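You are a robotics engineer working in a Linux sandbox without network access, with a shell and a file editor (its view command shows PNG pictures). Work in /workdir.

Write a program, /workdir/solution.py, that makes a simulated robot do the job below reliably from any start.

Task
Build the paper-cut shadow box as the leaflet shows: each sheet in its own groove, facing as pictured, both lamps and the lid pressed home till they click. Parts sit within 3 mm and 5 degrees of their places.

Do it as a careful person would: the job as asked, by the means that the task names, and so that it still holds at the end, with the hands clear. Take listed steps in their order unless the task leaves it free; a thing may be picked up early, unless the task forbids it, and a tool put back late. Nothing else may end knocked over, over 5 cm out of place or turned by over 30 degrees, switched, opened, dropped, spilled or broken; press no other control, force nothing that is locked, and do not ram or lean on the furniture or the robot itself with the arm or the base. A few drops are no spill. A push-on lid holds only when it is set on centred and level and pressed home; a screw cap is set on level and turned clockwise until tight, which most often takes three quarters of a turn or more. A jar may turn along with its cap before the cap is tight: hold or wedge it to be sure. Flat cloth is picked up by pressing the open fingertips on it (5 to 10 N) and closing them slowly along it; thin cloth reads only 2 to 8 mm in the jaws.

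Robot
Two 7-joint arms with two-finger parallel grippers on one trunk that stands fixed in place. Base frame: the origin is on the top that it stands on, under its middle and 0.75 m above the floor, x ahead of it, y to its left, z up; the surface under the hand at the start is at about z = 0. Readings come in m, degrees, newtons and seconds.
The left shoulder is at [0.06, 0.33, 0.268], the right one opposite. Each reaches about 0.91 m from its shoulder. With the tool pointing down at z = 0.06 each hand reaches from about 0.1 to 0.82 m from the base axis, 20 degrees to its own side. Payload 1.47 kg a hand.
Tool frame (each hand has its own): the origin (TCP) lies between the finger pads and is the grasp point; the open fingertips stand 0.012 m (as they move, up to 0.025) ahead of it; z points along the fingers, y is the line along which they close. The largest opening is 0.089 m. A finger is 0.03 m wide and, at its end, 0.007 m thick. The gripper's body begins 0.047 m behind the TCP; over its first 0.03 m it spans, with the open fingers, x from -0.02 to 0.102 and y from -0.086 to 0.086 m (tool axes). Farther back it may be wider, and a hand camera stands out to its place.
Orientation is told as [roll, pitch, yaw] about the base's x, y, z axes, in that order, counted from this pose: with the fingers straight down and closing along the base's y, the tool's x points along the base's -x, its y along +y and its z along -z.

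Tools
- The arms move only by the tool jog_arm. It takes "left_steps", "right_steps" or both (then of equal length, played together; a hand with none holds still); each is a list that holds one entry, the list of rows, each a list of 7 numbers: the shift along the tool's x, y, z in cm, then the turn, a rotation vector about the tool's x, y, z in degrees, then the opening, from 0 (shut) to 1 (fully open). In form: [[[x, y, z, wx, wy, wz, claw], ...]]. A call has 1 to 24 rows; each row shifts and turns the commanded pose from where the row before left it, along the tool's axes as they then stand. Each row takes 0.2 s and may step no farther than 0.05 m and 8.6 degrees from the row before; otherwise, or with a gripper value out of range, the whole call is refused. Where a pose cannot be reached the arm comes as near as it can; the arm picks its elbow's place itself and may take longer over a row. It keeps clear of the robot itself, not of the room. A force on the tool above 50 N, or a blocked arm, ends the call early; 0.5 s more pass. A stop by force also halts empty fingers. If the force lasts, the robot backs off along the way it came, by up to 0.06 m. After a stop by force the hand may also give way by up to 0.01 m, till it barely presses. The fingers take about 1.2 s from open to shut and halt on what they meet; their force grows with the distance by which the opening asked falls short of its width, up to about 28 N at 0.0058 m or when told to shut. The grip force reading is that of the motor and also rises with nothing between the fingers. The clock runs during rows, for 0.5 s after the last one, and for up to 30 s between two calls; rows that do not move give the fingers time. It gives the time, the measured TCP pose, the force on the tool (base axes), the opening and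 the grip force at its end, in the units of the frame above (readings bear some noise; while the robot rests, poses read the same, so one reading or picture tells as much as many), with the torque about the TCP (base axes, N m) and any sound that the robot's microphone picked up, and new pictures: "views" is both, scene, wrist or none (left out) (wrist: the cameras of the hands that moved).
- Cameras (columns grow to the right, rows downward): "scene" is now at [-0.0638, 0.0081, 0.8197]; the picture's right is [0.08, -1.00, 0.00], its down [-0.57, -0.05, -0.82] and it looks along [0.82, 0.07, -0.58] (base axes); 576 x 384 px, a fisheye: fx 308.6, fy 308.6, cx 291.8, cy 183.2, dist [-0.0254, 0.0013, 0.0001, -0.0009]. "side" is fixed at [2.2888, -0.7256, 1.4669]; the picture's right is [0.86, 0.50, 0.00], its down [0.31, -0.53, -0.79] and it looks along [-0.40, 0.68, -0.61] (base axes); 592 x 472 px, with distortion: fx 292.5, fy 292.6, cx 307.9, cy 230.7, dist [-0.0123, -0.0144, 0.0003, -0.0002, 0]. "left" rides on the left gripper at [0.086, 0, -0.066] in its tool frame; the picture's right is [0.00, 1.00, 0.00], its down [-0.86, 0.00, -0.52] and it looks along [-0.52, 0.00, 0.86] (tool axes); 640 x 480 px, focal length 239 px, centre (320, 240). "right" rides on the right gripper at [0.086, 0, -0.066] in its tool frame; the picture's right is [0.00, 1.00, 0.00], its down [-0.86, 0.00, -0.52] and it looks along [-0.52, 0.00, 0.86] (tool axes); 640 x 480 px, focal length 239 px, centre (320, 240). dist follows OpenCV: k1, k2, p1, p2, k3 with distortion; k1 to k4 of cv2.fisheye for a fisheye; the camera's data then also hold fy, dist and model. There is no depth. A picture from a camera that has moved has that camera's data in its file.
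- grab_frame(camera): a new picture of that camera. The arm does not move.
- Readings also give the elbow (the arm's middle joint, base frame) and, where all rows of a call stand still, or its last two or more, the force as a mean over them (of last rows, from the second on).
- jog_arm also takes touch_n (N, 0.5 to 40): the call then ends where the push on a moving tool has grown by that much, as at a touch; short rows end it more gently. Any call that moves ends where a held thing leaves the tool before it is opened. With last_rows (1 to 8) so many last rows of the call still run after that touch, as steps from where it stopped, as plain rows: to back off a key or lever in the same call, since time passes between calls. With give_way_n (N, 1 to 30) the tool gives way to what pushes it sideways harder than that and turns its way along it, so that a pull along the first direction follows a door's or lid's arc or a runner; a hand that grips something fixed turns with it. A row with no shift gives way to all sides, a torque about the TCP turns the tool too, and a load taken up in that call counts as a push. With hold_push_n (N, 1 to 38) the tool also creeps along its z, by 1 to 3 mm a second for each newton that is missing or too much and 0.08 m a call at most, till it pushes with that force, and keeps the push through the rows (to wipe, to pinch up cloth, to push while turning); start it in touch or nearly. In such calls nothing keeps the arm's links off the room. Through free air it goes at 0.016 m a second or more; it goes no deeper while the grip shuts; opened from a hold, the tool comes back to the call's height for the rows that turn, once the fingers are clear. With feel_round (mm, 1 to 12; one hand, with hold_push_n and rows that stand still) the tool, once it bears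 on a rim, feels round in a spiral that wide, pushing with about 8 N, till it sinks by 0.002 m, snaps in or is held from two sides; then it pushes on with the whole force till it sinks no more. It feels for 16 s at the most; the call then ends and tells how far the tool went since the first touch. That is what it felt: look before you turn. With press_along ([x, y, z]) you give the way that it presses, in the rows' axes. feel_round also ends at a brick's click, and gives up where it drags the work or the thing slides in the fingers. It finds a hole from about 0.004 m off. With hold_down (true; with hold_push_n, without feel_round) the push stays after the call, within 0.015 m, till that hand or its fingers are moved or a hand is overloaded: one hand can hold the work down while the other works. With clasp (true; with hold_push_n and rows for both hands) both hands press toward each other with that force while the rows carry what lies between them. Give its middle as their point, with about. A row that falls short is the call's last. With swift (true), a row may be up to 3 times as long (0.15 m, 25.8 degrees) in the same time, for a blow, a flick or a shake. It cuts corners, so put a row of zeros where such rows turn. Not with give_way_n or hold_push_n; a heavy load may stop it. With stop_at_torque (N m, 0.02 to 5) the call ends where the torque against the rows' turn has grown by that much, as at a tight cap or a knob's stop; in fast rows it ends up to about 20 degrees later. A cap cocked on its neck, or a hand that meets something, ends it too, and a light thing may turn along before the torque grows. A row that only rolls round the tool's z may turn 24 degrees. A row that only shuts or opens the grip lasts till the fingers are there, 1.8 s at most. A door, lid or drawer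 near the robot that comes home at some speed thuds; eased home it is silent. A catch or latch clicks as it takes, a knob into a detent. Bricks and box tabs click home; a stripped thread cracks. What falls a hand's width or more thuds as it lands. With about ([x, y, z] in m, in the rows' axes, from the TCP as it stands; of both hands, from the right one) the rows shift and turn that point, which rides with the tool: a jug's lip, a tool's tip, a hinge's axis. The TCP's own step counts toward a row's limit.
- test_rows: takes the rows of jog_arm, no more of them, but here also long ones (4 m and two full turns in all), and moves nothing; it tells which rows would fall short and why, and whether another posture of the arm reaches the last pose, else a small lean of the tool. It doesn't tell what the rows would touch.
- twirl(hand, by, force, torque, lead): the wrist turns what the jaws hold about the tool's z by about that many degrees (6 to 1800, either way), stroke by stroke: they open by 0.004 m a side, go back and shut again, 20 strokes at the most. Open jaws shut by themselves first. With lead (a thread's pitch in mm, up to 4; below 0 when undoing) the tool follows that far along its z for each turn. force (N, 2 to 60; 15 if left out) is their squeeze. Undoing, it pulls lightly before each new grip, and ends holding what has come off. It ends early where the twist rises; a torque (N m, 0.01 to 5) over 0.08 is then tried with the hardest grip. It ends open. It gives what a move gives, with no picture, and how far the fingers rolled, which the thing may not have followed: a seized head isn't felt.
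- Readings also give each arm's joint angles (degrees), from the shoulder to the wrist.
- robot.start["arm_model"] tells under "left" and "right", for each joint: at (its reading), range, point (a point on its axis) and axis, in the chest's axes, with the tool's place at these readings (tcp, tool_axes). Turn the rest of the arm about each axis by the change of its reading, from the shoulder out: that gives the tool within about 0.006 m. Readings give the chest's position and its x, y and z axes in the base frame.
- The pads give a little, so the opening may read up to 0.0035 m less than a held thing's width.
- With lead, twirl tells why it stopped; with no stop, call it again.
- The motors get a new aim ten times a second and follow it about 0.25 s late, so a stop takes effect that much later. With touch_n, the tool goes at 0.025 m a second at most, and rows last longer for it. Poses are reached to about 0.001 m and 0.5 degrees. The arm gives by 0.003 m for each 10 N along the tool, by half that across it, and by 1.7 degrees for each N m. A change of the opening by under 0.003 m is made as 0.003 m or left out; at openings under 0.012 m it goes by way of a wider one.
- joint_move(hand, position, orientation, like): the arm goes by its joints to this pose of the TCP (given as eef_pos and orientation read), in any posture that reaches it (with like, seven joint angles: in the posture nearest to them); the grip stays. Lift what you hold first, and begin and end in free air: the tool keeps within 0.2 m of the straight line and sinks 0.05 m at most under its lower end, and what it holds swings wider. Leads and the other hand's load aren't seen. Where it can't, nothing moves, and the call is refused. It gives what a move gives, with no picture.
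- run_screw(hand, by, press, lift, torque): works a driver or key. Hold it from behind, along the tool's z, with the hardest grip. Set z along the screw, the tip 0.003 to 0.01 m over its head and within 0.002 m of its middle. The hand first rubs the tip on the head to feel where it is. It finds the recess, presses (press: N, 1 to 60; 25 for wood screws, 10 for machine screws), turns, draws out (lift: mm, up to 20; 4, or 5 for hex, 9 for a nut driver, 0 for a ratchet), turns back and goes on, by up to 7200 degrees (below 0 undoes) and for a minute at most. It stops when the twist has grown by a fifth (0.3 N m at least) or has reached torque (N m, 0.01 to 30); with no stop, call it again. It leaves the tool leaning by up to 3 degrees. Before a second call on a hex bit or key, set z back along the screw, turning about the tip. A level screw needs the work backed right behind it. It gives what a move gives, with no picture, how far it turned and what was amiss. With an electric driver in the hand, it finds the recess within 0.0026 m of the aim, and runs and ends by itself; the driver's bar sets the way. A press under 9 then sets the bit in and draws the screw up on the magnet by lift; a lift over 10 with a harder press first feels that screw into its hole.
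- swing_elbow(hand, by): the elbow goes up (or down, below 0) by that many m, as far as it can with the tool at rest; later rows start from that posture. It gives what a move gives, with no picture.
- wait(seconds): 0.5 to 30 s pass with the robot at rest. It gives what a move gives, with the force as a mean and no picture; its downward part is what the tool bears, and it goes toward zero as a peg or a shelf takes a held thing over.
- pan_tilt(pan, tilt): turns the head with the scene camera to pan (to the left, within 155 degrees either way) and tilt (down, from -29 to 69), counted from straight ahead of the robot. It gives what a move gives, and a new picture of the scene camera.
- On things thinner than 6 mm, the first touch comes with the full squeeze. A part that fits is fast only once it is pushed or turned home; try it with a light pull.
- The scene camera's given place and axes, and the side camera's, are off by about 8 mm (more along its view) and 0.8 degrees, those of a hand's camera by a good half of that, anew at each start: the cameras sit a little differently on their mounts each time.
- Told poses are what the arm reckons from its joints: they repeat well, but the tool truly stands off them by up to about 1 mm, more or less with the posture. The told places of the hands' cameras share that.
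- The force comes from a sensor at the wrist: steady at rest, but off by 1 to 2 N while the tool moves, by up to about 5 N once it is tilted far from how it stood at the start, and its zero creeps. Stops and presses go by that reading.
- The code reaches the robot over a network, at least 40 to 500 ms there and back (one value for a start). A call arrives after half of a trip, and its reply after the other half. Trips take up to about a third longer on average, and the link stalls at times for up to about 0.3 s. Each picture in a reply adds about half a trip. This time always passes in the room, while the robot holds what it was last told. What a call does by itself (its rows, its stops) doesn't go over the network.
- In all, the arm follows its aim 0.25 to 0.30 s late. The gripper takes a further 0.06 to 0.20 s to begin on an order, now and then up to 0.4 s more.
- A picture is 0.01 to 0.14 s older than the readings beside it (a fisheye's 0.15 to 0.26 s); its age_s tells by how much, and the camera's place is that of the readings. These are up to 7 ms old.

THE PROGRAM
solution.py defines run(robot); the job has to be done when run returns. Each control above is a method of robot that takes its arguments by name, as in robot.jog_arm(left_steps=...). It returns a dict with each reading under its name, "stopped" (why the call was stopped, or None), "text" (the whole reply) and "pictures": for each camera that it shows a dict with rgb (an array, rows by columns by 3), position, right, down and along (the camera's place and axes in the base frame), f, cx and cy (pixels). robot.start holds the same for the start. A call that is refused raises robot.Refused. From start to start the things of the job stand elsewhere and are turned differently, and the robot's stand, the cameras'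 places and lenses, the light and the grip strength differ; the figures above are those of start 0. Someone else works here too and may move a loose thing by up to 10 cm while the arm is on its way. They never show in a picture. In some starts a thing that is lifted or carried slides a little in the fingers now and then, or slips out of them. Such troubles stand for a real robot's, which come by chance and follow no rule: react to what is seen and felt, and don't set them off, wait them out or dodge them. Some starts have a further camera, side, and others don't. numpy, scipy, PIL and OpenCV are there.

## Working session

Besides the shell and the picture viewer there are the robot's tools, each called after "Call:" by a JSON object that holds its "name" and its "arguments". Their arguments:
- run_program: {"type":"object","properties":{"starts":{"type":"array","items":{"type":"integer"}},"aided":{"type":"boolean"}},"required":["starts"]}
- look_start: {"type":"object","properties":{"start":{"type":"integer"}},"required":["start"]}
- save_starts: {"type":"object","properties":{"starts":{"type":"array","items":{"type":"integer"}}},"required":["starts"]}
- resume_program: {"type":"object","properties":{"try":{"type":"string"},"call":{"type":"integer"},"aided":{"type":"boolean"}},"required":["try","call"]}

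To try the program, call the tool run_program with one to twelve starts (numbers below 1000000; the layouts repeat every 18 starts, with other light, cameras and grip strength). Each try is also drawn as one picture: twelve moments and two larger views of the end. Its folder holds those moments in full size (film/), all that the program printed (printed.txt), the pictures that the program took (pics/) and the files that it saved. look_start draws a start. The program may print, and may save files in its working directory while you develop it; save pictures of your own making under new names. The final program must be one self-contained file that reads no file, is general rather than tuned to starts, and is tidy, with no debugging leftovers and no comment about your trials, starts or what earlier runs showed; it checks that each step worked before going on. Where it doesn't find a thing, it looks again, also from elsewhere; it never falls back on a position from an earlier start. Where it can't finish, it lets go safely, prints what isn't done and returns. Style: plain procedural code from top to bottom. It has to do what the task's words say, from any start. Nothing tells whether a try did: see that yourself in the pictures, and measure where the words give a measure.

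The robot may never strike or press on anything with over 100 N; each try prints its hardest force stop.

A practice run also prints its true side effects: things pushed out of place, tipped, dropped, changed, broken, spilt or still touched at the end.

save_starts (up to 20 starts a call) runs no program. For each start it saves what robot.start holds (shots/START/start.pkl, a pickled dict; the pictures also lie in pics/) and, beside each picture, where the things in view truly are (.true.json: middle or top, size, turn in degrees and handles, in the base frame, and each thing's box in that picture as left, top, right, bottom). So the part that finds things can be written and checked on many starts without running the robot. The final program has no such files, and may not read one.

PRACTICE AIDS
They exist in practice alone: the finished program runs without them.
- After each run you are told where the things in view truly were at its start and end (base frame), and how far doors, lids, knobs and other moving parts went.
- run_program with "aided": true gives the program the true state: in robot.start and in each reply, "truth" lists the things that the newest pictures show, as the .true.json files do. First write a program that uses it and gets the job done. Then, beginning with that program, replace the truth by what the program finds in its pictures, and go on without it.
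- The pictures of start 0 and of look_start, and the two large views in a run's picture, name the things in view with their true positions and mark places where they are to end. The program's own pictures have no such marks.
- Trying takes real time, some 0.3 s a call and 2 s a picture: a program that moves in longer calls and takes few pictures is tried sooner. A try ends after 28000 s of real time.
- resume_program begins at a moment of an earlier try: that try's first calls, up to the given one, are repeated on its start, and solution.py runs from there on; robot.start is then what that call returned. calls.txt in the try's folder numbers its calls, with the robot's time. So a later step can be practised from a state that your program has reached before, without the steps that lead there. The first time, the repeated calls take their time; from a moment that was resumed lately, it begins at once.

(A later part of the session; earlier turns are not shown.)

View /workdir/view/a.png

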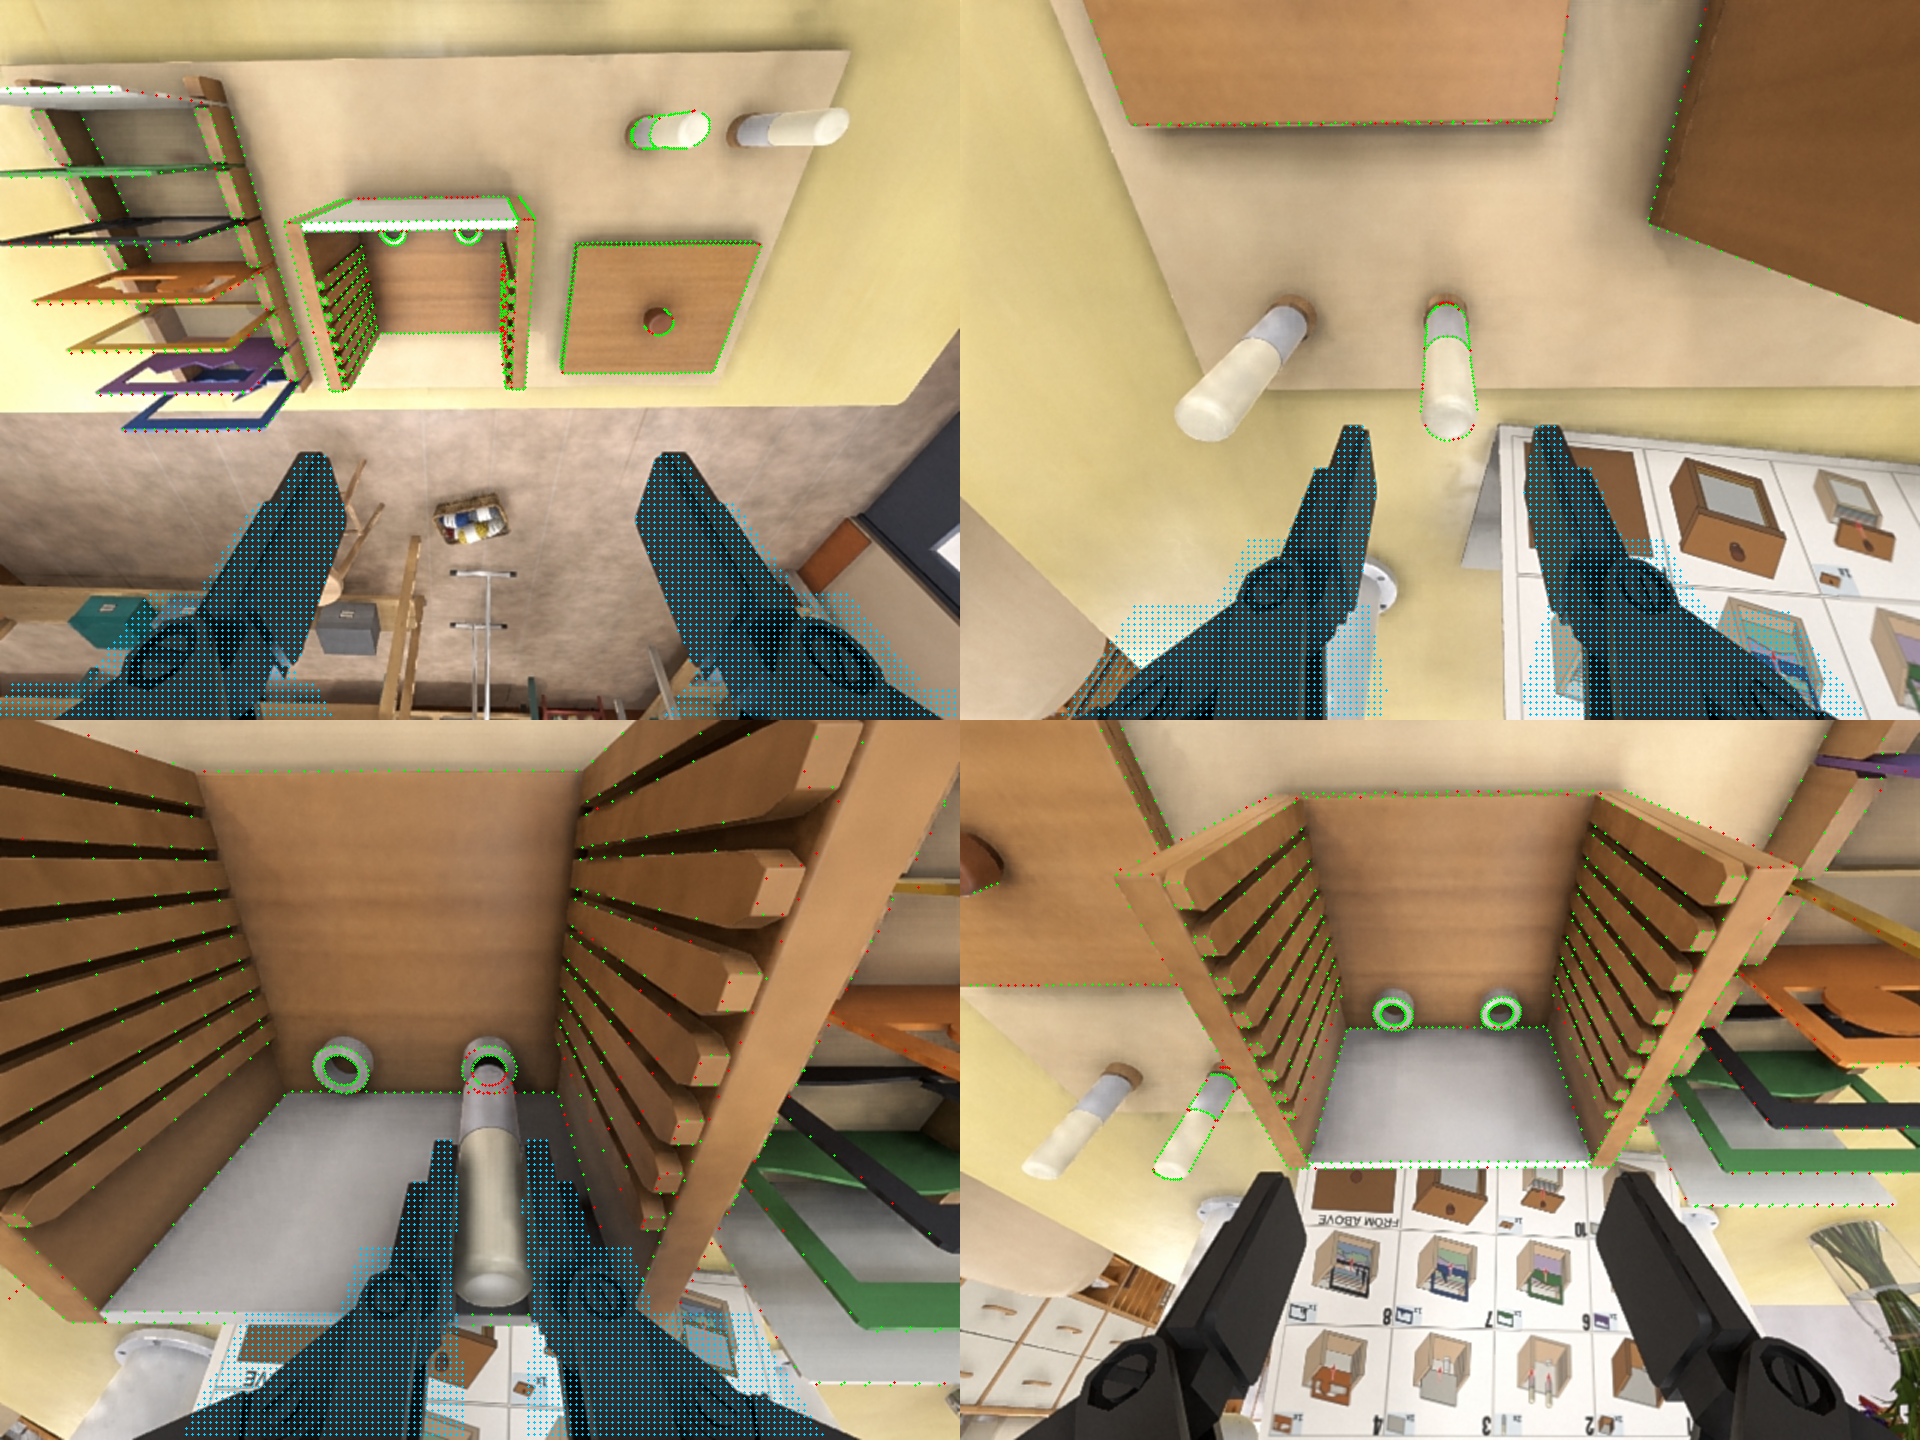

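```bash
cd /workdir; ls; ls dev runs; cat src/a_head.py src/b_models.py
```

```text
dev
pics
runs
shots
solution.py
src
start0
view
dev:
base.py
crop.py
fit.py
kin.py
lib.py
m_face.py
m_frame.py
m_lamp.py
m_rest.py
mont.py
o1.py
reach.py
t1.py
t2.py
t3.py
t4.py
t5.py
t6.py
t7.py
t8.py

runs:
002_start4
003_start9
005_start9
006_start9
007_start9
008_start27
008_start45
008_start63
008_start9
009_start27
010_start27
011_start27
"""Builds the paper-cut shadow box: two lamps, seven sheets, then the lid.

Each thing is a small edge model that is fitted to the pictures of the hand cameras. The left
hand sets the lamps and the lid, the right hand the sheets, and the idle hand's camera watches.
Lengths are in mm, angles in degrees, and poses are 4 x 4 matrices in the base frame.
"""
from types import SimpleNamespace

import cv2
import numpy as np
from numpy.linalg import inv, norm
from scipy.optimize import linear_sum_assignment
from scipy.spatial.transform import Rotation

# The leaflet's sheets, from the lamps to the front: colour, and the window's outline as seen
# from the front (to the right of the middle, and above the lower edge).
SHEETS = {
    "white diffuser": ((215, 215, 210), []),
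    "orange sunset": ((205, 115, 45), [
        (-60, 50), (13, 50), (6, 58), (3, 69), (8, 82), (16, 88), (24, 90), (33, 88), (41, 81),
        (45, 69), (43, 59), (37, 50), (60, 50), (60, 94), (-14, 94), (-17, 87), (-25, 85),
        (-34, 78), (-43, 81), (-52, 76), (-60, 78)]),
    "purple mountain": ((110, 80, 135), [
        (-60, 64), (-39, 76), (-14, 55), (10, 66), (25, 54), (50, 71), (60, 65), (60, 94),
        (-60, 94)]),
    "green hill": ((75, 130, 70), [
        (-60, 38), (-35, 46), (-15, 48), (5, 46), (35, 36), (50, 32), (60, 32), (60, 94),
        (-60, 94)]),
    "blue boat": ((45, 85, 140), [
        (-60, 26), (0, 25), (-3, 33), (14, 33), (14, 63), (33, 35), (33, 27), (60, 25), (60, 94),
        (-60, 94)]),
    "black fir": ((40, 40, 42), [
        (-60, 20), (-47, 75), (-33, 20), (-24, 52), (-17, 20), (-17, 12), (30, 16), (60, 14),
        (60, 94), (-60, 94)]),
    "gold pane": ((185, 145, 45), [(-62, 10), (62, 10), (62, 100), (-62, 100)]),
}
LAMPS = ("first lamp", "second lamp")
HANDS = ("left", "right")

# The frame's axes: x to its open front, y across it, z up from its foot.
FRAME_TOP, FRAME_FLOOR = 124, 12
GROOVES = [-20 + 13 * i for i in range(7)]
SOCKETS = [(-44, -36), (-44, 36)]
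SOCKET_TOP = 24
SLOTS = [45 * i for i in range(-3, 4)]
RAIL_TOP = 30
SHEET_HEIGHT, LAMP_HEIGHT, LID_HEIGHT, LID_SKIRT = 110, 98, 39, 8

FULL_OPENING = 88.7
FINGERTIP = 25  # how far the shut fingers stand ahead of the TCP
CAMERA = (86.3, 0, -66.5)

S = SimpleNamespace()  # what the program knows; filled in by begin()


class Trouble(Exception):
    """A step did not work."""


# ---------------------------------------------------------------- poses

def shift(*xyz):
    pose = np.eye(4)
    pose[:3, 3] = np.ravel(xyz)
    return pose


def turn(*rotation_vector):
    pose = np.eye(4)
    pose[:3, :3] = Rotation.from_rotvec(np.radians(np.ravel(rotation_vector))).as_matrix()
    return pose


def twist(six):
    return shift(six[:3]) @ turn(six[3:])


def untwist(pose):
    return np.r_[pose[:3, 3], Rotation.from_matrix(pose[:3, :3]).as_rotvec(degrees=True)]


def apply(pose, points):
    return np.asarray(points) @ pose[:3, :3].T + pose[:3, 3]


def heading(pose):
    return np.degrees(np.arctan2(pose[1, 0], pose[0, 0]))


def slant(pose):
    return np.degrees(np.arccos(np.clip(pose[2, 2], -1, 1)))


def level(pose):
    return shift(pose[:3, 3]) @ turn(0, 0, heading(pose))


def raised(pose, by):
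    return shift(0, 0, by) @ pose


def wrap(angle, period=360):
    return (angle + period / 2) % period - period / 2


def tool(yaw, lean=0):
    """A downward tool, turned by yaw and leaning toward its camera's side."""
    return turn(0, 0, yaw) @ turn(0, 180 + lean, 0)


# ---------------------------------------------------------------- models

def line(a, b, fine=False, step=5):
    """Edge samples, one a row: point, tangent, and whether it is a fine detail."""
    a, b = np.array(a, float), np.array(b, float)
    count = max(2, round(norm(b - a) / step))
    points = a + np.outer((np.arange(count) + 0.5) / count, b - a)
    return np.c_[points, np.tile((b - a) / norm(b - a), (count, 1)), np.full(count, fine)]


def ring(x, y, z, radius, fine=False):
    angle = np.linspace(0, 2 * np.pi, 32, endpoint=False)
    c, s, zero = np.cos(angle), np.sin(angle), np.zeros(32)
    return np.c_[x + radius * c, y + radius * s, z + zero, -s, c, zero, zero + fine]


def box(xs, ys, zs):
    return np.sort([xs, ys, zs]).T


def model(edges=(), boxes=(), rods=(), arcs=(), rim=None):
    """rods (radius, from, to) and arcs (radius, z, near side?) lie round the z axis."""
    return SimpleNamespace(edges=np.vstack([np.zeros((0, 7)), *edges]), rods=rods, arcs=arcs,
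                           boxes=np.array(boxes, float), rim=rim)


def frame_model():
    top, floor = FRAME_TOP, FRAME_FLOOR
    edges = [line((x, -73, z), (x, 73, z))
             for x, z in ((-70, top), (-64, top), (-64, floor), (70, floor), (-70, 0), (70, 0))]
    boxes = [box((-70, -64), (-73, 73), (0, top)), box((-70, 70), (-85, 85), (0, floor))]
    ribs = zip([-30] + [x + 1.75 for x in GROOVES], [x - 1.75 for x in GROOVES] + [70])
    for back, front in ribs:
        for s in (-1, 1):
            boxes.append(box((back, front), (68 * s, 73 * s), (0, top - 3)))
            edges.append(line((back + 2, 68 * s, top), (front - 2, 68 * s, top), True))
            for x, inward in ((back, 2), (front, -2)):
                edges.append(line((x + inward, 68 * s, top), (x + inward, 73 * s, top), True))
                edges.append(line((x, 68 * s, floor + 4), (x, 68 * s, top - 6), True, 14))
    for s in (-1, 1):
        boxes.append(box((-70, 70), (73 * s, 85 * s), (0, top)))
        edges += [line((-70, y * s, z), (70, y * s, z)) for y, z in ((85, top), (73, top), (85, 0))]
        edges += [line((x, 73 * s, floor), (x, 73 * s, top), step=8) for x in (-70, -64)]
        for x in (-70, 70):
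            edges.append(line((x, 73 * s, top), (x, 85 * s, top), step=3))
            edges.append(line((x, 85 * s, 0), (x, 85 * s, top), step=8))
    for x, y in SOCKETS:
        edges += [ring(x, y, SOCKET_TOP, 13.1, True), ring(x, y, SOCKET_TOP, 8.3, True)]
    return model(edges, boxes)


def rack_model(filled):
    edges, boxes = [], []
    for back, front in zip(SLOTS, SLOTS[1:]):
        for s in (-1, 1):
            boxes.append(box((back + 2, front - 2), (60 * s, 72 * s), (0, RAIL_TOP)))
            edges += [line((back + 4, y * s, z), (front - 4, y * s, z), step=8)
                      for y in (60, 72) for z in (0, RAIL_TOP)]
            edges += [line((x, 60 * s, RAIL_TOP), (x, 72 * s, RAIL_TOP))
                      for x in (back + 3.8, front - 3.8)]
    for x in SLOTS if filled else []:
        boxes.append(box((x - 1.3, x + 1.3), (-72, 72), (0, SHEET_HEIGHT)))
        for side in (x - 1.3, x + 1.3):
            edges.append(line((side, -72, SHEET_HEIGHT), (side, 72, SHEET_HEIGHT), step=10))
        for y in (-72, 72):
            edges.append(line((x, y, RAIL_TOP), (x, y, SHEET_HEIGHT), step=12))
    return model(edges, boxes)


def sheet_model(window):
    """x is across the sheet, z up from its lower edge; the rim runs with the card on its left."""
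    rim = []
    for corners in ([(-72, 0), (72, 0), (72, SHEET_HEIGHT), (-72, SHEET_HEIGHT)], window[::-1]):
        rim += [line((0, *a), (0, *b), step=4) for a, b in zip(corners, corners[1:] + corners[:1])]
    return model(boxes=[box((-1.3, 1.3), (-72, 72), (0, SHEET_HEIGHT))], rim=np.vstack(rim))


def lid_model():
    corners = [(-75.7, -90.8), (75.7, -90.8), (75.7, 90.8), (-75.7, 90.8)]
    edges = [line((*corners[i - 1], z), (*corners[i], z), z == 0) for i in range(4) for z in (0, 14)]
    boxes = [box((-75.7, 75.7), (-90.8, 90.8), (0, 14)), box((-7, 7), (-7, 7), (14, 36))]
    return model(edges, boxes, rods=[(13, 20, 36)], arcs=[(12.4, 37.5, False)])


def lamp_model():
    return model(boxes=[box((-7.3, 7.3), (-7.3, 7.3), (15, 95))],
                 rods=[(11, 15, 49), (10.55, 53, 94)],
                 arcs=[(7.6, 0.9, True), (11, 13, True), (10.7, 50.5, True), (8.8, 97.6, False)])


def hand_boxes(opening):
    """The gripper in the tool's axes."""
    half = opening / 2
    tip = FINGERTIP - 13 * (opening / FULL_OPENING) ** 2.5
    boxes = [box((-22, 22), (-48, 48), (-80, -47)), box((0, 102), (-18, 18), (-110, -72)),
             box((-42, 42), (-48, 48), (-250, -72))]
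    for s in (-1, 1):
        for depth, thick, near, far in ((15, 7, 0, 17), (16, 11, 17, 37), (18, 18, 37, 50)):
            boxes.append(box((-depth, depth), (s * half, s * (half + thick)), (tip - far, tip - near)))
        boxes.append(box((-19, 19), (s * half * 0.6, s * (36 + half * 0.8)), (-60, tip - 50)))
    return np.array(boxes)


MODELS = {"frame": frame_model(), "rack": rack_model(False), "filled rack": rack_model(True),
          "lid": lid_model(), **{name: lamp_model() for name in LAMPS},
          **{name: sheet_model(window) for name, (_, window) in SHEETS.items()}}


def outline(name, eye):
    """The edge samples that a thing shows to an eye at that place of the thing's own axes."""
    shape = MODELS[name]
    parts = [shape.edges]
    away = max(norm(eye[:2]), 15)
    toward = eye[:2] / away
    for radius, low, high in shape.rods:
        for s in (-1, 1):
            k = radius / away
            x, y = radius * (k * toward + s * np.sqrt(1 - k * k) * toward[::-1] * (-1, 1))
            parts.append(line((x, y, low), (x, y, high), step=3))
    for radius, z, near in shape.arcs:
        arc = ring(0, 0, z, radius)
        facing = arc[:, :2] @ toward / radius
        parts.append(arc[facing > 0.35] if near else arc[facing < -0.1])
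    if shape.rim is not None:
        ray = eye - shape.rim[:, :3]
        # how many pixels wide the sheet's cut edge looks; below zero where it is turned away
        wide = 620 * (np.cross(shape.rim[:, 3:6], (1, 0, 0)) * -ray).sum(1) / (ray * ray).sum(1)
        for x in (-1.3, 1.3):
            facing = (eye[0] - x) * x > 0
            shown = (wide < 0) | (wide > 2.5) if facing else wide > 0
            parts.append(shape.rim[shown] + (x, 0, 0, 0, 0, 0, 0))
    return np.vstack(parts)


def hidden(eye, points, bodies):
    """Which points lie behind one of the bodies, each a pose with boxes."""
    blocked = np.zeros(len(points), bool)
    for pose, boxes in bodies:
        origin = apply(inv(pose), eye)
        pace = (1 / ((points - eye) @ pose[:3, :3] + 1e-9)).T.astype(np.float32)
        enter, leave = 0, 1
        for axis in range(3):
            low = np.outer(np.float32(boxes[:, 0, axis] + 0.4 - origin[axis]), pace[axis])
            high = np.outer(np.float32(boxes[:, 1, axis] - 0.4 - origin[axis]), pace[axis])
            enter = np.maximum(enter, np.minimum(low, high))
            leave = np.minimum(leave, np.maximum(low, high))
        blocked |= (enter < leave).any(0)
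    return blocked
```

```bash
cd /workdir; cat src/c_motion.py src/d_vision.py; cat dev/lib.py dev/o1.py
```

```text
# ---------------------------------------------------------------- moving

def begin(robot):
    S.robot, S.reading, S.snaps = robot, robot.start, 0
    S.things, S.held, S.homes, S.done = {}, {}, {}, []
    S.aim = {hand: tcp(hand) for hand in HANDS}
    S.claw = {hand: min(1.0, opening(hand) / FULL_OPENING) for hand in HANDS}
    S.mount, S.arm = {}, {}
    for hand in HANDS:
        S.mount[hand] = inv(tcp(hand)) @ told_camera(robot.start["pictures"][hand])
        arm = robot.start["arm_model"][hand]
        joints = 1000 * np.array(arm["point"])
        wrist = (1000 * np.array(arm["tcp"]) - joints[5]) @ np.array(arm["tool_axes"]).T
        S.arm[hand] = SimpleNamespace(
            shoulder=joints[1] + 1000 * np.array(robot.start["chest position"]),
            span=norm(joints[3] - joints[1]) + norm(joints[5] - joints[3]),
            offset=norm(wrist[:2]), length=wrist[2])


def told_camera(picture):
    axes = np.array([picture["right"], picture["down"], picture["along"]]).T
    return shift(1000 * np.array(picture["position"])) @ turn(
        Rotation.from_matrix(axes).as_rotvec(degrees=True))


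def tcp(hand):
    roll, pitch, yaw = S.reading[hand + "_orientation"]
    return (shift(1000 * np.array(S.reading[hand + "_eef_pos"])) @ turn(0, 0, yaw)
            @ turn(0, pitch, 0) @ turn(roll, 0, 0) @ tool(0))


def opening(hand):
    return 1000 * S.reading[hand + "_opening"]


def spare_reach(hand, pose):
    arm = S.arm[hand]
    x, y, z = apply(inv(pose), arm.shoulder)
    return arm.span - np.hypot(np.hypot(x, y) - arm.offset, z + arm.length)


def within_reach(hand, pose, pivot=None, spare=12, axis=None):
    """The pose, tipped toward the shoulder about the pivot as far as the arm needs."""
    pivot = pose[:3, 3] if pivot is None else pivot
    inward = np.cross((0, 0, 1), S.arm[hand].shoulder - pivot)
    axis = inward / norm(inward) if axis is None else axis * np.sign(axis @ inward)
    for angle in np.arange(0, 50, 0.25):
        tipped = shift(pivot) @ turn(angle * axis) @ shift(-pivot) @ pose
        if spare_reach(hand, tipped) >= spare:
            return tipped
    raise Trouble("it is out of reach")


def bearing(hand, pose):
    x, y, _ = apply(pose, (0, 0, -S.arm[hand].length)) - S.arm[hand].shoulder
    return np.degrees(np.arctan2(y, x))


def rows_through(hand, goals, step):
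    """Rows along straight lines; a turn goes the way round that the last joint allows."""
    rows, start = [], S.aim[hand]
    sense = 1 if hand == "left" else -1
    joint = S.reading[hand + "_joint angles"][6]
    for goal in goals:
        q = Rotation.from_matrix((goal @ inv(start))[:3, :3]).as_quat()
        spin = wrap(2 * np.degrees(np.arctan2(q[2], q[3])))
        joint += sense * (spin - wrap(bearing(hand, goal) - bearing(hand, start)))
        if abs(joint) > 185:
            spin -= sense * np.sign(joint) * 360
            joint = wrap(joint)
        rest = untwist(inv(turn(0, 0, spin) @ start) @ goal)[3:]
        way = goal[:3, 3] - start[:3, 3]
        count = int(max(norm(way) / step, (abs(spin) + norm(rest)) / 8)) + 1
        before = start
        for part in np.arange(1, count + 1) / count:
            pose = turn(0, 0, part * spin) @ start @ turn(part * rest)
            pose[:3, 3] = start[:3, 3] + part * way
            rows.append(untwist(inv(before) @ pose) / (10, 10, 10, 1, 1, 1))
            before = pose
        start = goal
    return rows


def jog(rows, **options):
    """Plays rows (a list for each hand) and tells why the call was stopped, if it was."""
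    steps = {hand + "_steps": [[[*map(float, row), S.claw[hand]] for row in hand_rows]]
             for hand, hand_rows in rows.items()}
    S.reading = S.robot.jog_arm(**steps, **options)
    S.snaps += any(word in S.reading["text"].partition("heard:")[2] for word in ("snap", "click"))
    return S.reading["stopped"]


def move(hand, *goals, step=40, touch=None):
    """Moves the TCP through the poses; tells whether it got there without being stopped."""
    rows = rows_through(hand, goals, step)
    options = {"touch_n": touch} if touch else {}
    stopped = None
    while rows and not stopped:
        stopped = jog({hand: rows[:24]}, **options)
        rows = rows[24:]
    miss = untwist(inv(goals[-1]) @ tcp(hand))
    if stopped or norm(miss[:3]) > 2.5 or norm(miss[3:]) > 1:
        S.aim[hand] = tcp(hand)
    else:
        S.aim[hand] = goals[-1] @ twist(0.3 * miss)
    if hand in S.held:
        name, grip, width = S.held[hand]
        S.things[name] = tcp(hand) @ grip
        if opening(hand) < width / 2:
            del S.held[hand]
            raise Trouble("it slipped out of the fingers")
    return not stopped


def travel(hand, *goals, step=40):
    """A move through free air, which has to arrive."""
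    for _ in range(3):
        if not move(hand, *goals, step=step):
            raise Trouble("the arm was stopped on its way")
        miss = untwist(inv(goals[-1]) @ tcp(hand))
        if norm(miss[:3]) < 2.5 and norm(miss[3:]) < 1:
            return
        goals = goals[-1:]
    if norm(miss[:3]) > 15:
        raise Trouble("the arm does not get there")


def set_fingers(hand, width):
    S.claw[hand] = float(np.clip(width / FULL_OPENING, 0, 1))
    jog({hand: [np.zeros(6)]})


# ---------------------------------------------------------------- seeing

# How far a fit may shift and turn a thing, along and about its own axes.
STANDING = (20, 20, 2, 0.3, 0.3, 10)
LYING = (20, 20, 10, 5, 5, 10)
GOOD = 0.6  # the share of a thing's edges that a trusted fit finds
DIRECTIONS = 12


def look(*hands):
    """A view from each hand's camera. The first hand's readings are the ones that count."""
    jog({hand: [np.zeros(6)] for hand in hands}, views="wrist")
    return [make_view(hand, S.reading["pictures"][hand], hand != hands[0]) for hand in hands]


def make_view(hand, picture, other=False):
    image = cv2.GaussianBlur(picture["rgb"].astype(np.float32), (0, 0), 0.5)
    return SimpleNamespace(
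        hand=hand, tcp=tcp(hand), image=image, maps=None, nudge=np.zeros(6),
        f=picture["f"], centre=np.array([picture["cx"], picture["cy"]]) - 0.5,
        dx=cv2.Sobel(image, -1, 1, 0, scale=1 / 8), dy=cv2.Sobel(image, -1, 0, 1, scale=1 / 8),
        give=np.repeat((1.5, 0.3) if other else (0.2, 0.05), 3),
        hands=[(tcp(h), hand_boxes(opening(h))) for h in HANDS])


def camera(view):
    return view.tcp @ S.mount[view.hand] @ twist(view.nudge)


def pixels(view, seen):
    return view.f * seen[..., :2] / np.maximum(seen[..., 2:], 1) + view.centre


def sample(image, spots):
    spots = spots.astype(np.float32)
    return cv2.remap(image, spots[..., 0], spots[..., 1], cv2.INTER_CUBIC,
                     borderMode=cv2.BORDER_REPLICATE)


def in_sight(view, points, things):
    eye = camera(view)
    seen = apply(inv(eye), points)
    shown = (seen[:, 2] > 20) & (abs(pixels(view, seen) - view.centre) < view.centre - 4).all(1)
    bodies = view.hands + [(pose, MODELS[name].boxes) for name, pose in things.items()]
    shown[shown] = ~hidden(eye[:3, 3], points[shown], bodies)
    return shown


def visible_edges(view, name, things):
    edges = outline(name, (inv(things[name]) @ camera(view))[:3, 3])
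    return edges[in_sight(view, apply(things[name], edges[:, :3]), things)]


def nearest_edges(view, spots, normals, width):
    """Along each normal, the distance to the likeliest picture edge, and its strength."""
    steps = np.arange(-width - 0.5, width + 0.75, 0.5)
    probes = spots[:, None] + steps[:, None] * normals[:, None]
    dx, dy = sample(view.dx, probes), sample(view.dy, probes)
    nx, ny = normals.T[:, :, None, None]
    across, along = norm(dx * nx + dy * ny, axis=2), norm(dx * ny - dy * nx, axis=2)
    before, middle, after = across[:, :-2], across[:, 1:-1], across[:, 2:]
    peak = (middle >= before) & (middle > after) & (middle > 3) & (middle > 2 * along[:, 1:-1])
    merit = peak * np.sqrt(middle) * np.exp(-(steps[1:-1] / width) ** 2)
    best = np.arange(len(spots)), merit.argmax(1)
    bend = np.minimum(before[best] - 2 * middle[best] + after[best], -1e-6)
    distance = steps[1:-1][best[1]] + np.clip((before[best] - after[best]) / bend, -1, 1) / 4
    return distance, middle[best] * peak[best]


def edge_errors(view, pose, edges, width):
    """The edges' errors in pixels, their weights, and how the errors change with a twist of the
    thing and of the camera."""
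    relative = inv(camera(view)) @ pose
    seen = apply(relative, edges[:, :3])
    spots = pixels(view, seen)
    tangents = pixels(view, apply(relative, edges[:, :3] + 0.1 * edges[:, 3:6])) - spots
    normals = tangents[:, ::-1] * (-1, 1) / (norm(tangents, axis=1, keepdims=True) + 1e-9)
    distance, strength = nearest_edges(view, spots, normals, width)
    slope = np.c_[normals, -(normals * seen[:, :2]).sum(1) / seen[:, 2]] * view.f / seen[:, 2:]
    own = slope @ relative[:3, :3]
    return (-distance, np.minimum(strength / 10, 1), np.c_[own, np.radians(np.cross(edges[:, :3], own))],
            -np.c_[slope, np.radians(np.cross(seen, slope))])


def fit(views, guesses, widths=(5, 3, 2, 1.5), calibrate=False):
    """Fits things, given as {name: (pose, give)}, to the views' edges. Returns their poses and
    the share of each one's edges that was found in each view. With calibrate, the camera's mount
    is fitted too."""
    names = list(guesses)
    things = {**S.things, **{name: pose for name, (pose, _) in guesses.items()}}
    give = np.concatenate([g for _, g in guesses.values()] + [view.give for view in views]
                          + [np.repeat((8, 1.0), 3)])
    moved = np.concatenate([np.zeros(6 * len(names))] + [view.nudge for view in views] + [np.zeros(6)])
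    shares = {name: np.zeros(len(views)) for name in names}
    for width in widths:
        blocks, weights, errors = [np.zeros((0, len(give)))], [[]], [[]]
        for v, view in enumerate(views):
            for n, name in enumerate(names):
                edges = visible_edges(view, name, things)
                edges = edges[edges[:, 6] == 0] if width > 2 else edges
                shares[name][v] = np.nan
                if len(edges) < 12:
                    continue
                error, weight, by_thing, by_camera = edge_errors(view, things[name], edges, width)
                shares[name][v] = np.mean(((weight > 0) & (abs(error) < 1))[edges[:, 6] == 0])
                block = np.zeros((len(edges), len(give) // 6, 6))
                block[:, n], block[:, len(names) + v], block[:, -1] = by_thing, by_camera, by_camera * calibrate
                blocks.append(block.reshape(len(edges), -1))
                weights.append(weight)
                errors.append(error)
        slopes, weight, error = np.vstack(blocks), np.concatenate(weights), np.concatenate(errors)
        step = np.zeros(len(give))
        for softness in (width, width / 2, width / 3, width / 4, width / 4):
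            trust = weight / (1 + ((error + slopes @ step) / max(softness, 0.5)) ** 2)
            step = -np.linalg.solve(slopes.T @ (slopes * trust[:, None]) + np.diag(give ** -2.0),
                                    slopes.T @ (trust * error) + moved / give ** 2)
        moved += step
        steps = step.reshape(-1, 6)
        for name, change in zip(names, steps):
            things[name] = things[name] @ twist(change)
        for view, change in zip(views, steps[len(names):]):
            view.nudge = view.nudge + change
        if calibrate:
            S.mount[views[0].hand] = S.mount[views[0].hand] @ twist(steps[-1])
    return {name: things[name] for name in names}, shares


def fit_one(views, name, pose, give, widths=(5, 3, 2, 1.5)):
    """Fits one thing and leaves the views as they were. Returns its pose and the share found."""
    copies = [SimpleNamespace(**vars(view)) for view in views]
    poses, shares = fit(copies, {name: (pose, give)}, widths)
    found = shares[name][np.isfinite(shares[name])]
    return poses[name], found.mean() if len(found) else 0


def edge_maps(view):
    """For each direction, how near each pixel is to an edge that runs that way, less the mean
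    over all directions, so that clutter earns nothing."""
    if view.maps is None:
        strongest = (view.dx ** 2 + view.dy ** 2).argmax(2)[..., None]
        dx, dy = (np.take_along_axis(d, strongest, 2)[..., 0] for d in (view.dx, view.dy))
        edges = cv2.Canny(np.int16(8 * dx), np.int16(8 * dy), 24, 48, L2gradient=True) > 0
        direction = np.degrees(np.arctan2(dy, dx)) + 90
        maps = []
        for angle in np.arange(DIRECTIONS) * 180 / DIRECTIONS:
            runs = edges & (abs(wrap(direction - angle, 180)) < 14)
            maps.append(np.exp(-(cv2.distanceTransform(np.uint8(~runs), cv2.DIST_L2, 3) / 4) ** 2))
        view.maps = np.pad(maps - np.mean(maps, 0), ((0, 0), (1, 1), (1, 1)))
    return view.maps


def rate(view, edges, poses):
    """For each of many poses, how well the edges lie on the picture's edges."""
    relative = np.float32(inv(camera(view)) @ poses)
    axes = relative[:, :3, :3]
    x, y, z = np.moveaxis(axes @ np.float32(edges[:, :3].T) + relative[:, :3, 3:], 1, 0)
    tx, ty, tz = np.moveaxis(axes @ np.float32(edges[:, 3:6].T), 1, 0)
    z = np.maximum(z, 1)
    maps = edge_maps(view)
    direction = np.rint(np.arctan2(ty * z - y * tz, tx * z - x * tz) * (DIRECTIONS / np.pi))
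    column = np.clip(view.f * x / z + np.float32(view.centre[0] + 1.5), 0, maps.shape[2] - 1)
    row = np.clip(view.f * y / z + np.float32(view.centre[1] + 1.5), 0, maps.shape[1] - 1)
    return maps[direction.astype(int) % DIRECTIONS, row.astype(int), column.astype(int)].mean(1)


def search(view, name, about, reach, spin, give, keep=8):
    """Fits of a level thing within reach (mm) and spin (degrees) of a pose, the best first."""
    pitch = np.clip(4 * norm((inv(about) @ camera(view))[:3, 3]) / view.f, 3, 8)
    across = np.arange(-(min(reach, 50) // pitch), min(reach, 50) // pitch + 1) * pitch
    offsets = np.array([shift(x, y, 0) for x in across for y in across])
    centres = np.arange(-np.ceil(reach / 100 - 0.5), np.ceil(reach / 100 - 0.5) + 1) * 100
    poses, scores = [], []
    for x in centres:
        for y in centres:
            for yaw in np.arange(-(spin // 6), spin // 6 + 1) * 6:
                middle = shift(x, y, 0) @ level(about) @ turn(0, 0, yaw)
                edges = visible_edges(view, name, {name: middle})
                edges = edges[edges[:, 6] == 0]
                if len(edges) >= 20:
                    tried = offsets @ middle
                    rating = rate(view, edges[::len(edges) // 70 + 1], tried) * len(edges) ** 0.25
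                    best = np.argsort(-rating)[:3]
                    poses += list(tried[best])
                    scores += list(rating[best])
    picks = []
    for i in np.argsort(scores)[::-1]:
        gaps = [untwist(inv(pose) @ poses[i]) for pose in picks]
        if all(norm(gap[:3]) > 12 or abs(gap[5]) > 15 for gap in gaps):
            picks.append(poses[i])
        if len(picks) == keep:
            break
    fits = [fit_one([view], name, pose, give, (7, 5, 3, 2, 1.5)) for pose in picks]
    return sorted(fits, key=lambda found: -found[1])


import sys,json,pickle,glob,time,os,cv2,numpy as np
np.set_printoptions(precision=2,suppress=True,linewidth=200)
src=''.join(open(f).read() for f in sorted(glob.glob('/workdir/src/*.py')))
exec(compile(src,'main','exec'),globals())
def fake(s):
    st=pickle.load(open(f'/workdir/shots/{s}/start.pkl','rb')); begin(SimpleNamespace(start=st)); return st
def xview(f,hand,other=False):
    d=pickle.load(open(f,'rb')); S.reading=d['r']; return make_view(hand,d['pic'],other)
def truth(s):
    T={}
    for f in glob.glob(f'/workdir/shots/{s}/pics/000_*.true.json'):
        for t in json.load(open(f))['things']: T.setdefault(t['name']+('' if 'lamp' not in t['name'] else str(round(t['centre'][1],1))),t)
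    return T
def draw(view,things,out=None,sc=2,hands=False,all_things=None):
    im=cv2.resize(np.clip(view.image,0,255).astype('u1')[:,:,::-1],None,fx=sc,fy=sc,interpolation=cv2.INTER_CUBIC).copy()
    T={**S.things,**things}
    for name in things:
        e=visible_edges(view,name,T)
        if not len(e): continue
        err,w,_,_=edge_errors(view,T[name],e,1.5); uv=pixels(view,apply(inv(camera(view))@T[name],e[:,:3]))
        for a,b,c in zip(uv,err,w): cv2.circle(im,tuple(int(u) for u in (a+.5)*sc),1,(0,255,0) if abs(b)<1 and c>0 else (0,0,255),-1)
    if hands:
        g=np.stack(np.meshgrid(np.arange(0,640,4),np.arange(0,480,4)),-1).reshape(-1,2); P=apply(camera(view),np.c_[(g-view.centre)/view.f,np.ones(len(g))]*600)
        for a in g[hidden(camera(view)[:3,3],P,view.hands)]: cv2.circle(im,tuple(int(u) for u in (a+.5)*sc),1,(255,200,0),-1)
    if out: cv2.imwrite(out,im)
    return im
def mont(ims,cols,out):
    while len(ims)%cols: ims.append(np.zeros_like(ims[0]))
    cv2.imwrite(out,np.vstack([np.hstack(ims[i:i+cols]) for i in range(0,len(ims),cols)]))
from lib import *
fake(9); print(untwist(S.mount['left']),S.arm)
V=[xview(f'/workdir/runs/003_start9/x_L{i:02d}.pkl','left') for i in (0,3,5,7,11,13)]
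t=time.time(); r=search(V[0],'frame',shift(570,0,12),250,180,STANDING); print(time.time()-t,[(untwist(p).round(0),round(q,2)) for p,q in r])
F=r[0][0]
for v in V:
    t=time.time(); p,q=search(v,'frame',F,20,0,STANDING,2)[0]; print(untwist(p),q,time.time()-t)
    v.nudge=untwist(inv(camera(v))@F@inv(p)@camera(v))
m0=S.mount['left'].copy(); t=time.time()
P,Q=fit(V,{'frame':(F,(20,20,20,2,2,10))},(3,3,3,2,2,1.5,1.5),True); print(untwist(P['frame']),Q,untwist(inv(m0)@S.mount['left']),time.time()-t,[v.nudge for v in V])
S.things.update(P); pickle.dump(S.mount,open('/tmp/m9.pkl','wb'))
v=V[0]
for name,spin,give in (('filled rack',90,STANDING),('lid',90,LYING),('first lamp',0,STANDING)):
    t=time.time(); r=search(v,name,P['frame'],350,spin,give); print(name,time.time()-t,[(untwist(p).round(0),round(q,2)) for p,q in r[:4]]); P[name]=r[0][0]
mont([draw(V[0],P,hands=True,sc=1.5),draw(xview('/workdir/runs/005_start9/x_l0a.pkl','left'),P,hands=True,sc=1.5),draw(xview('/workdir/runs/005_start9/x_l0f.pkl','left'),P,hands=True,sc=1.5),draw(V[4],P,sc=1.5)],2,'view/a.png')
```

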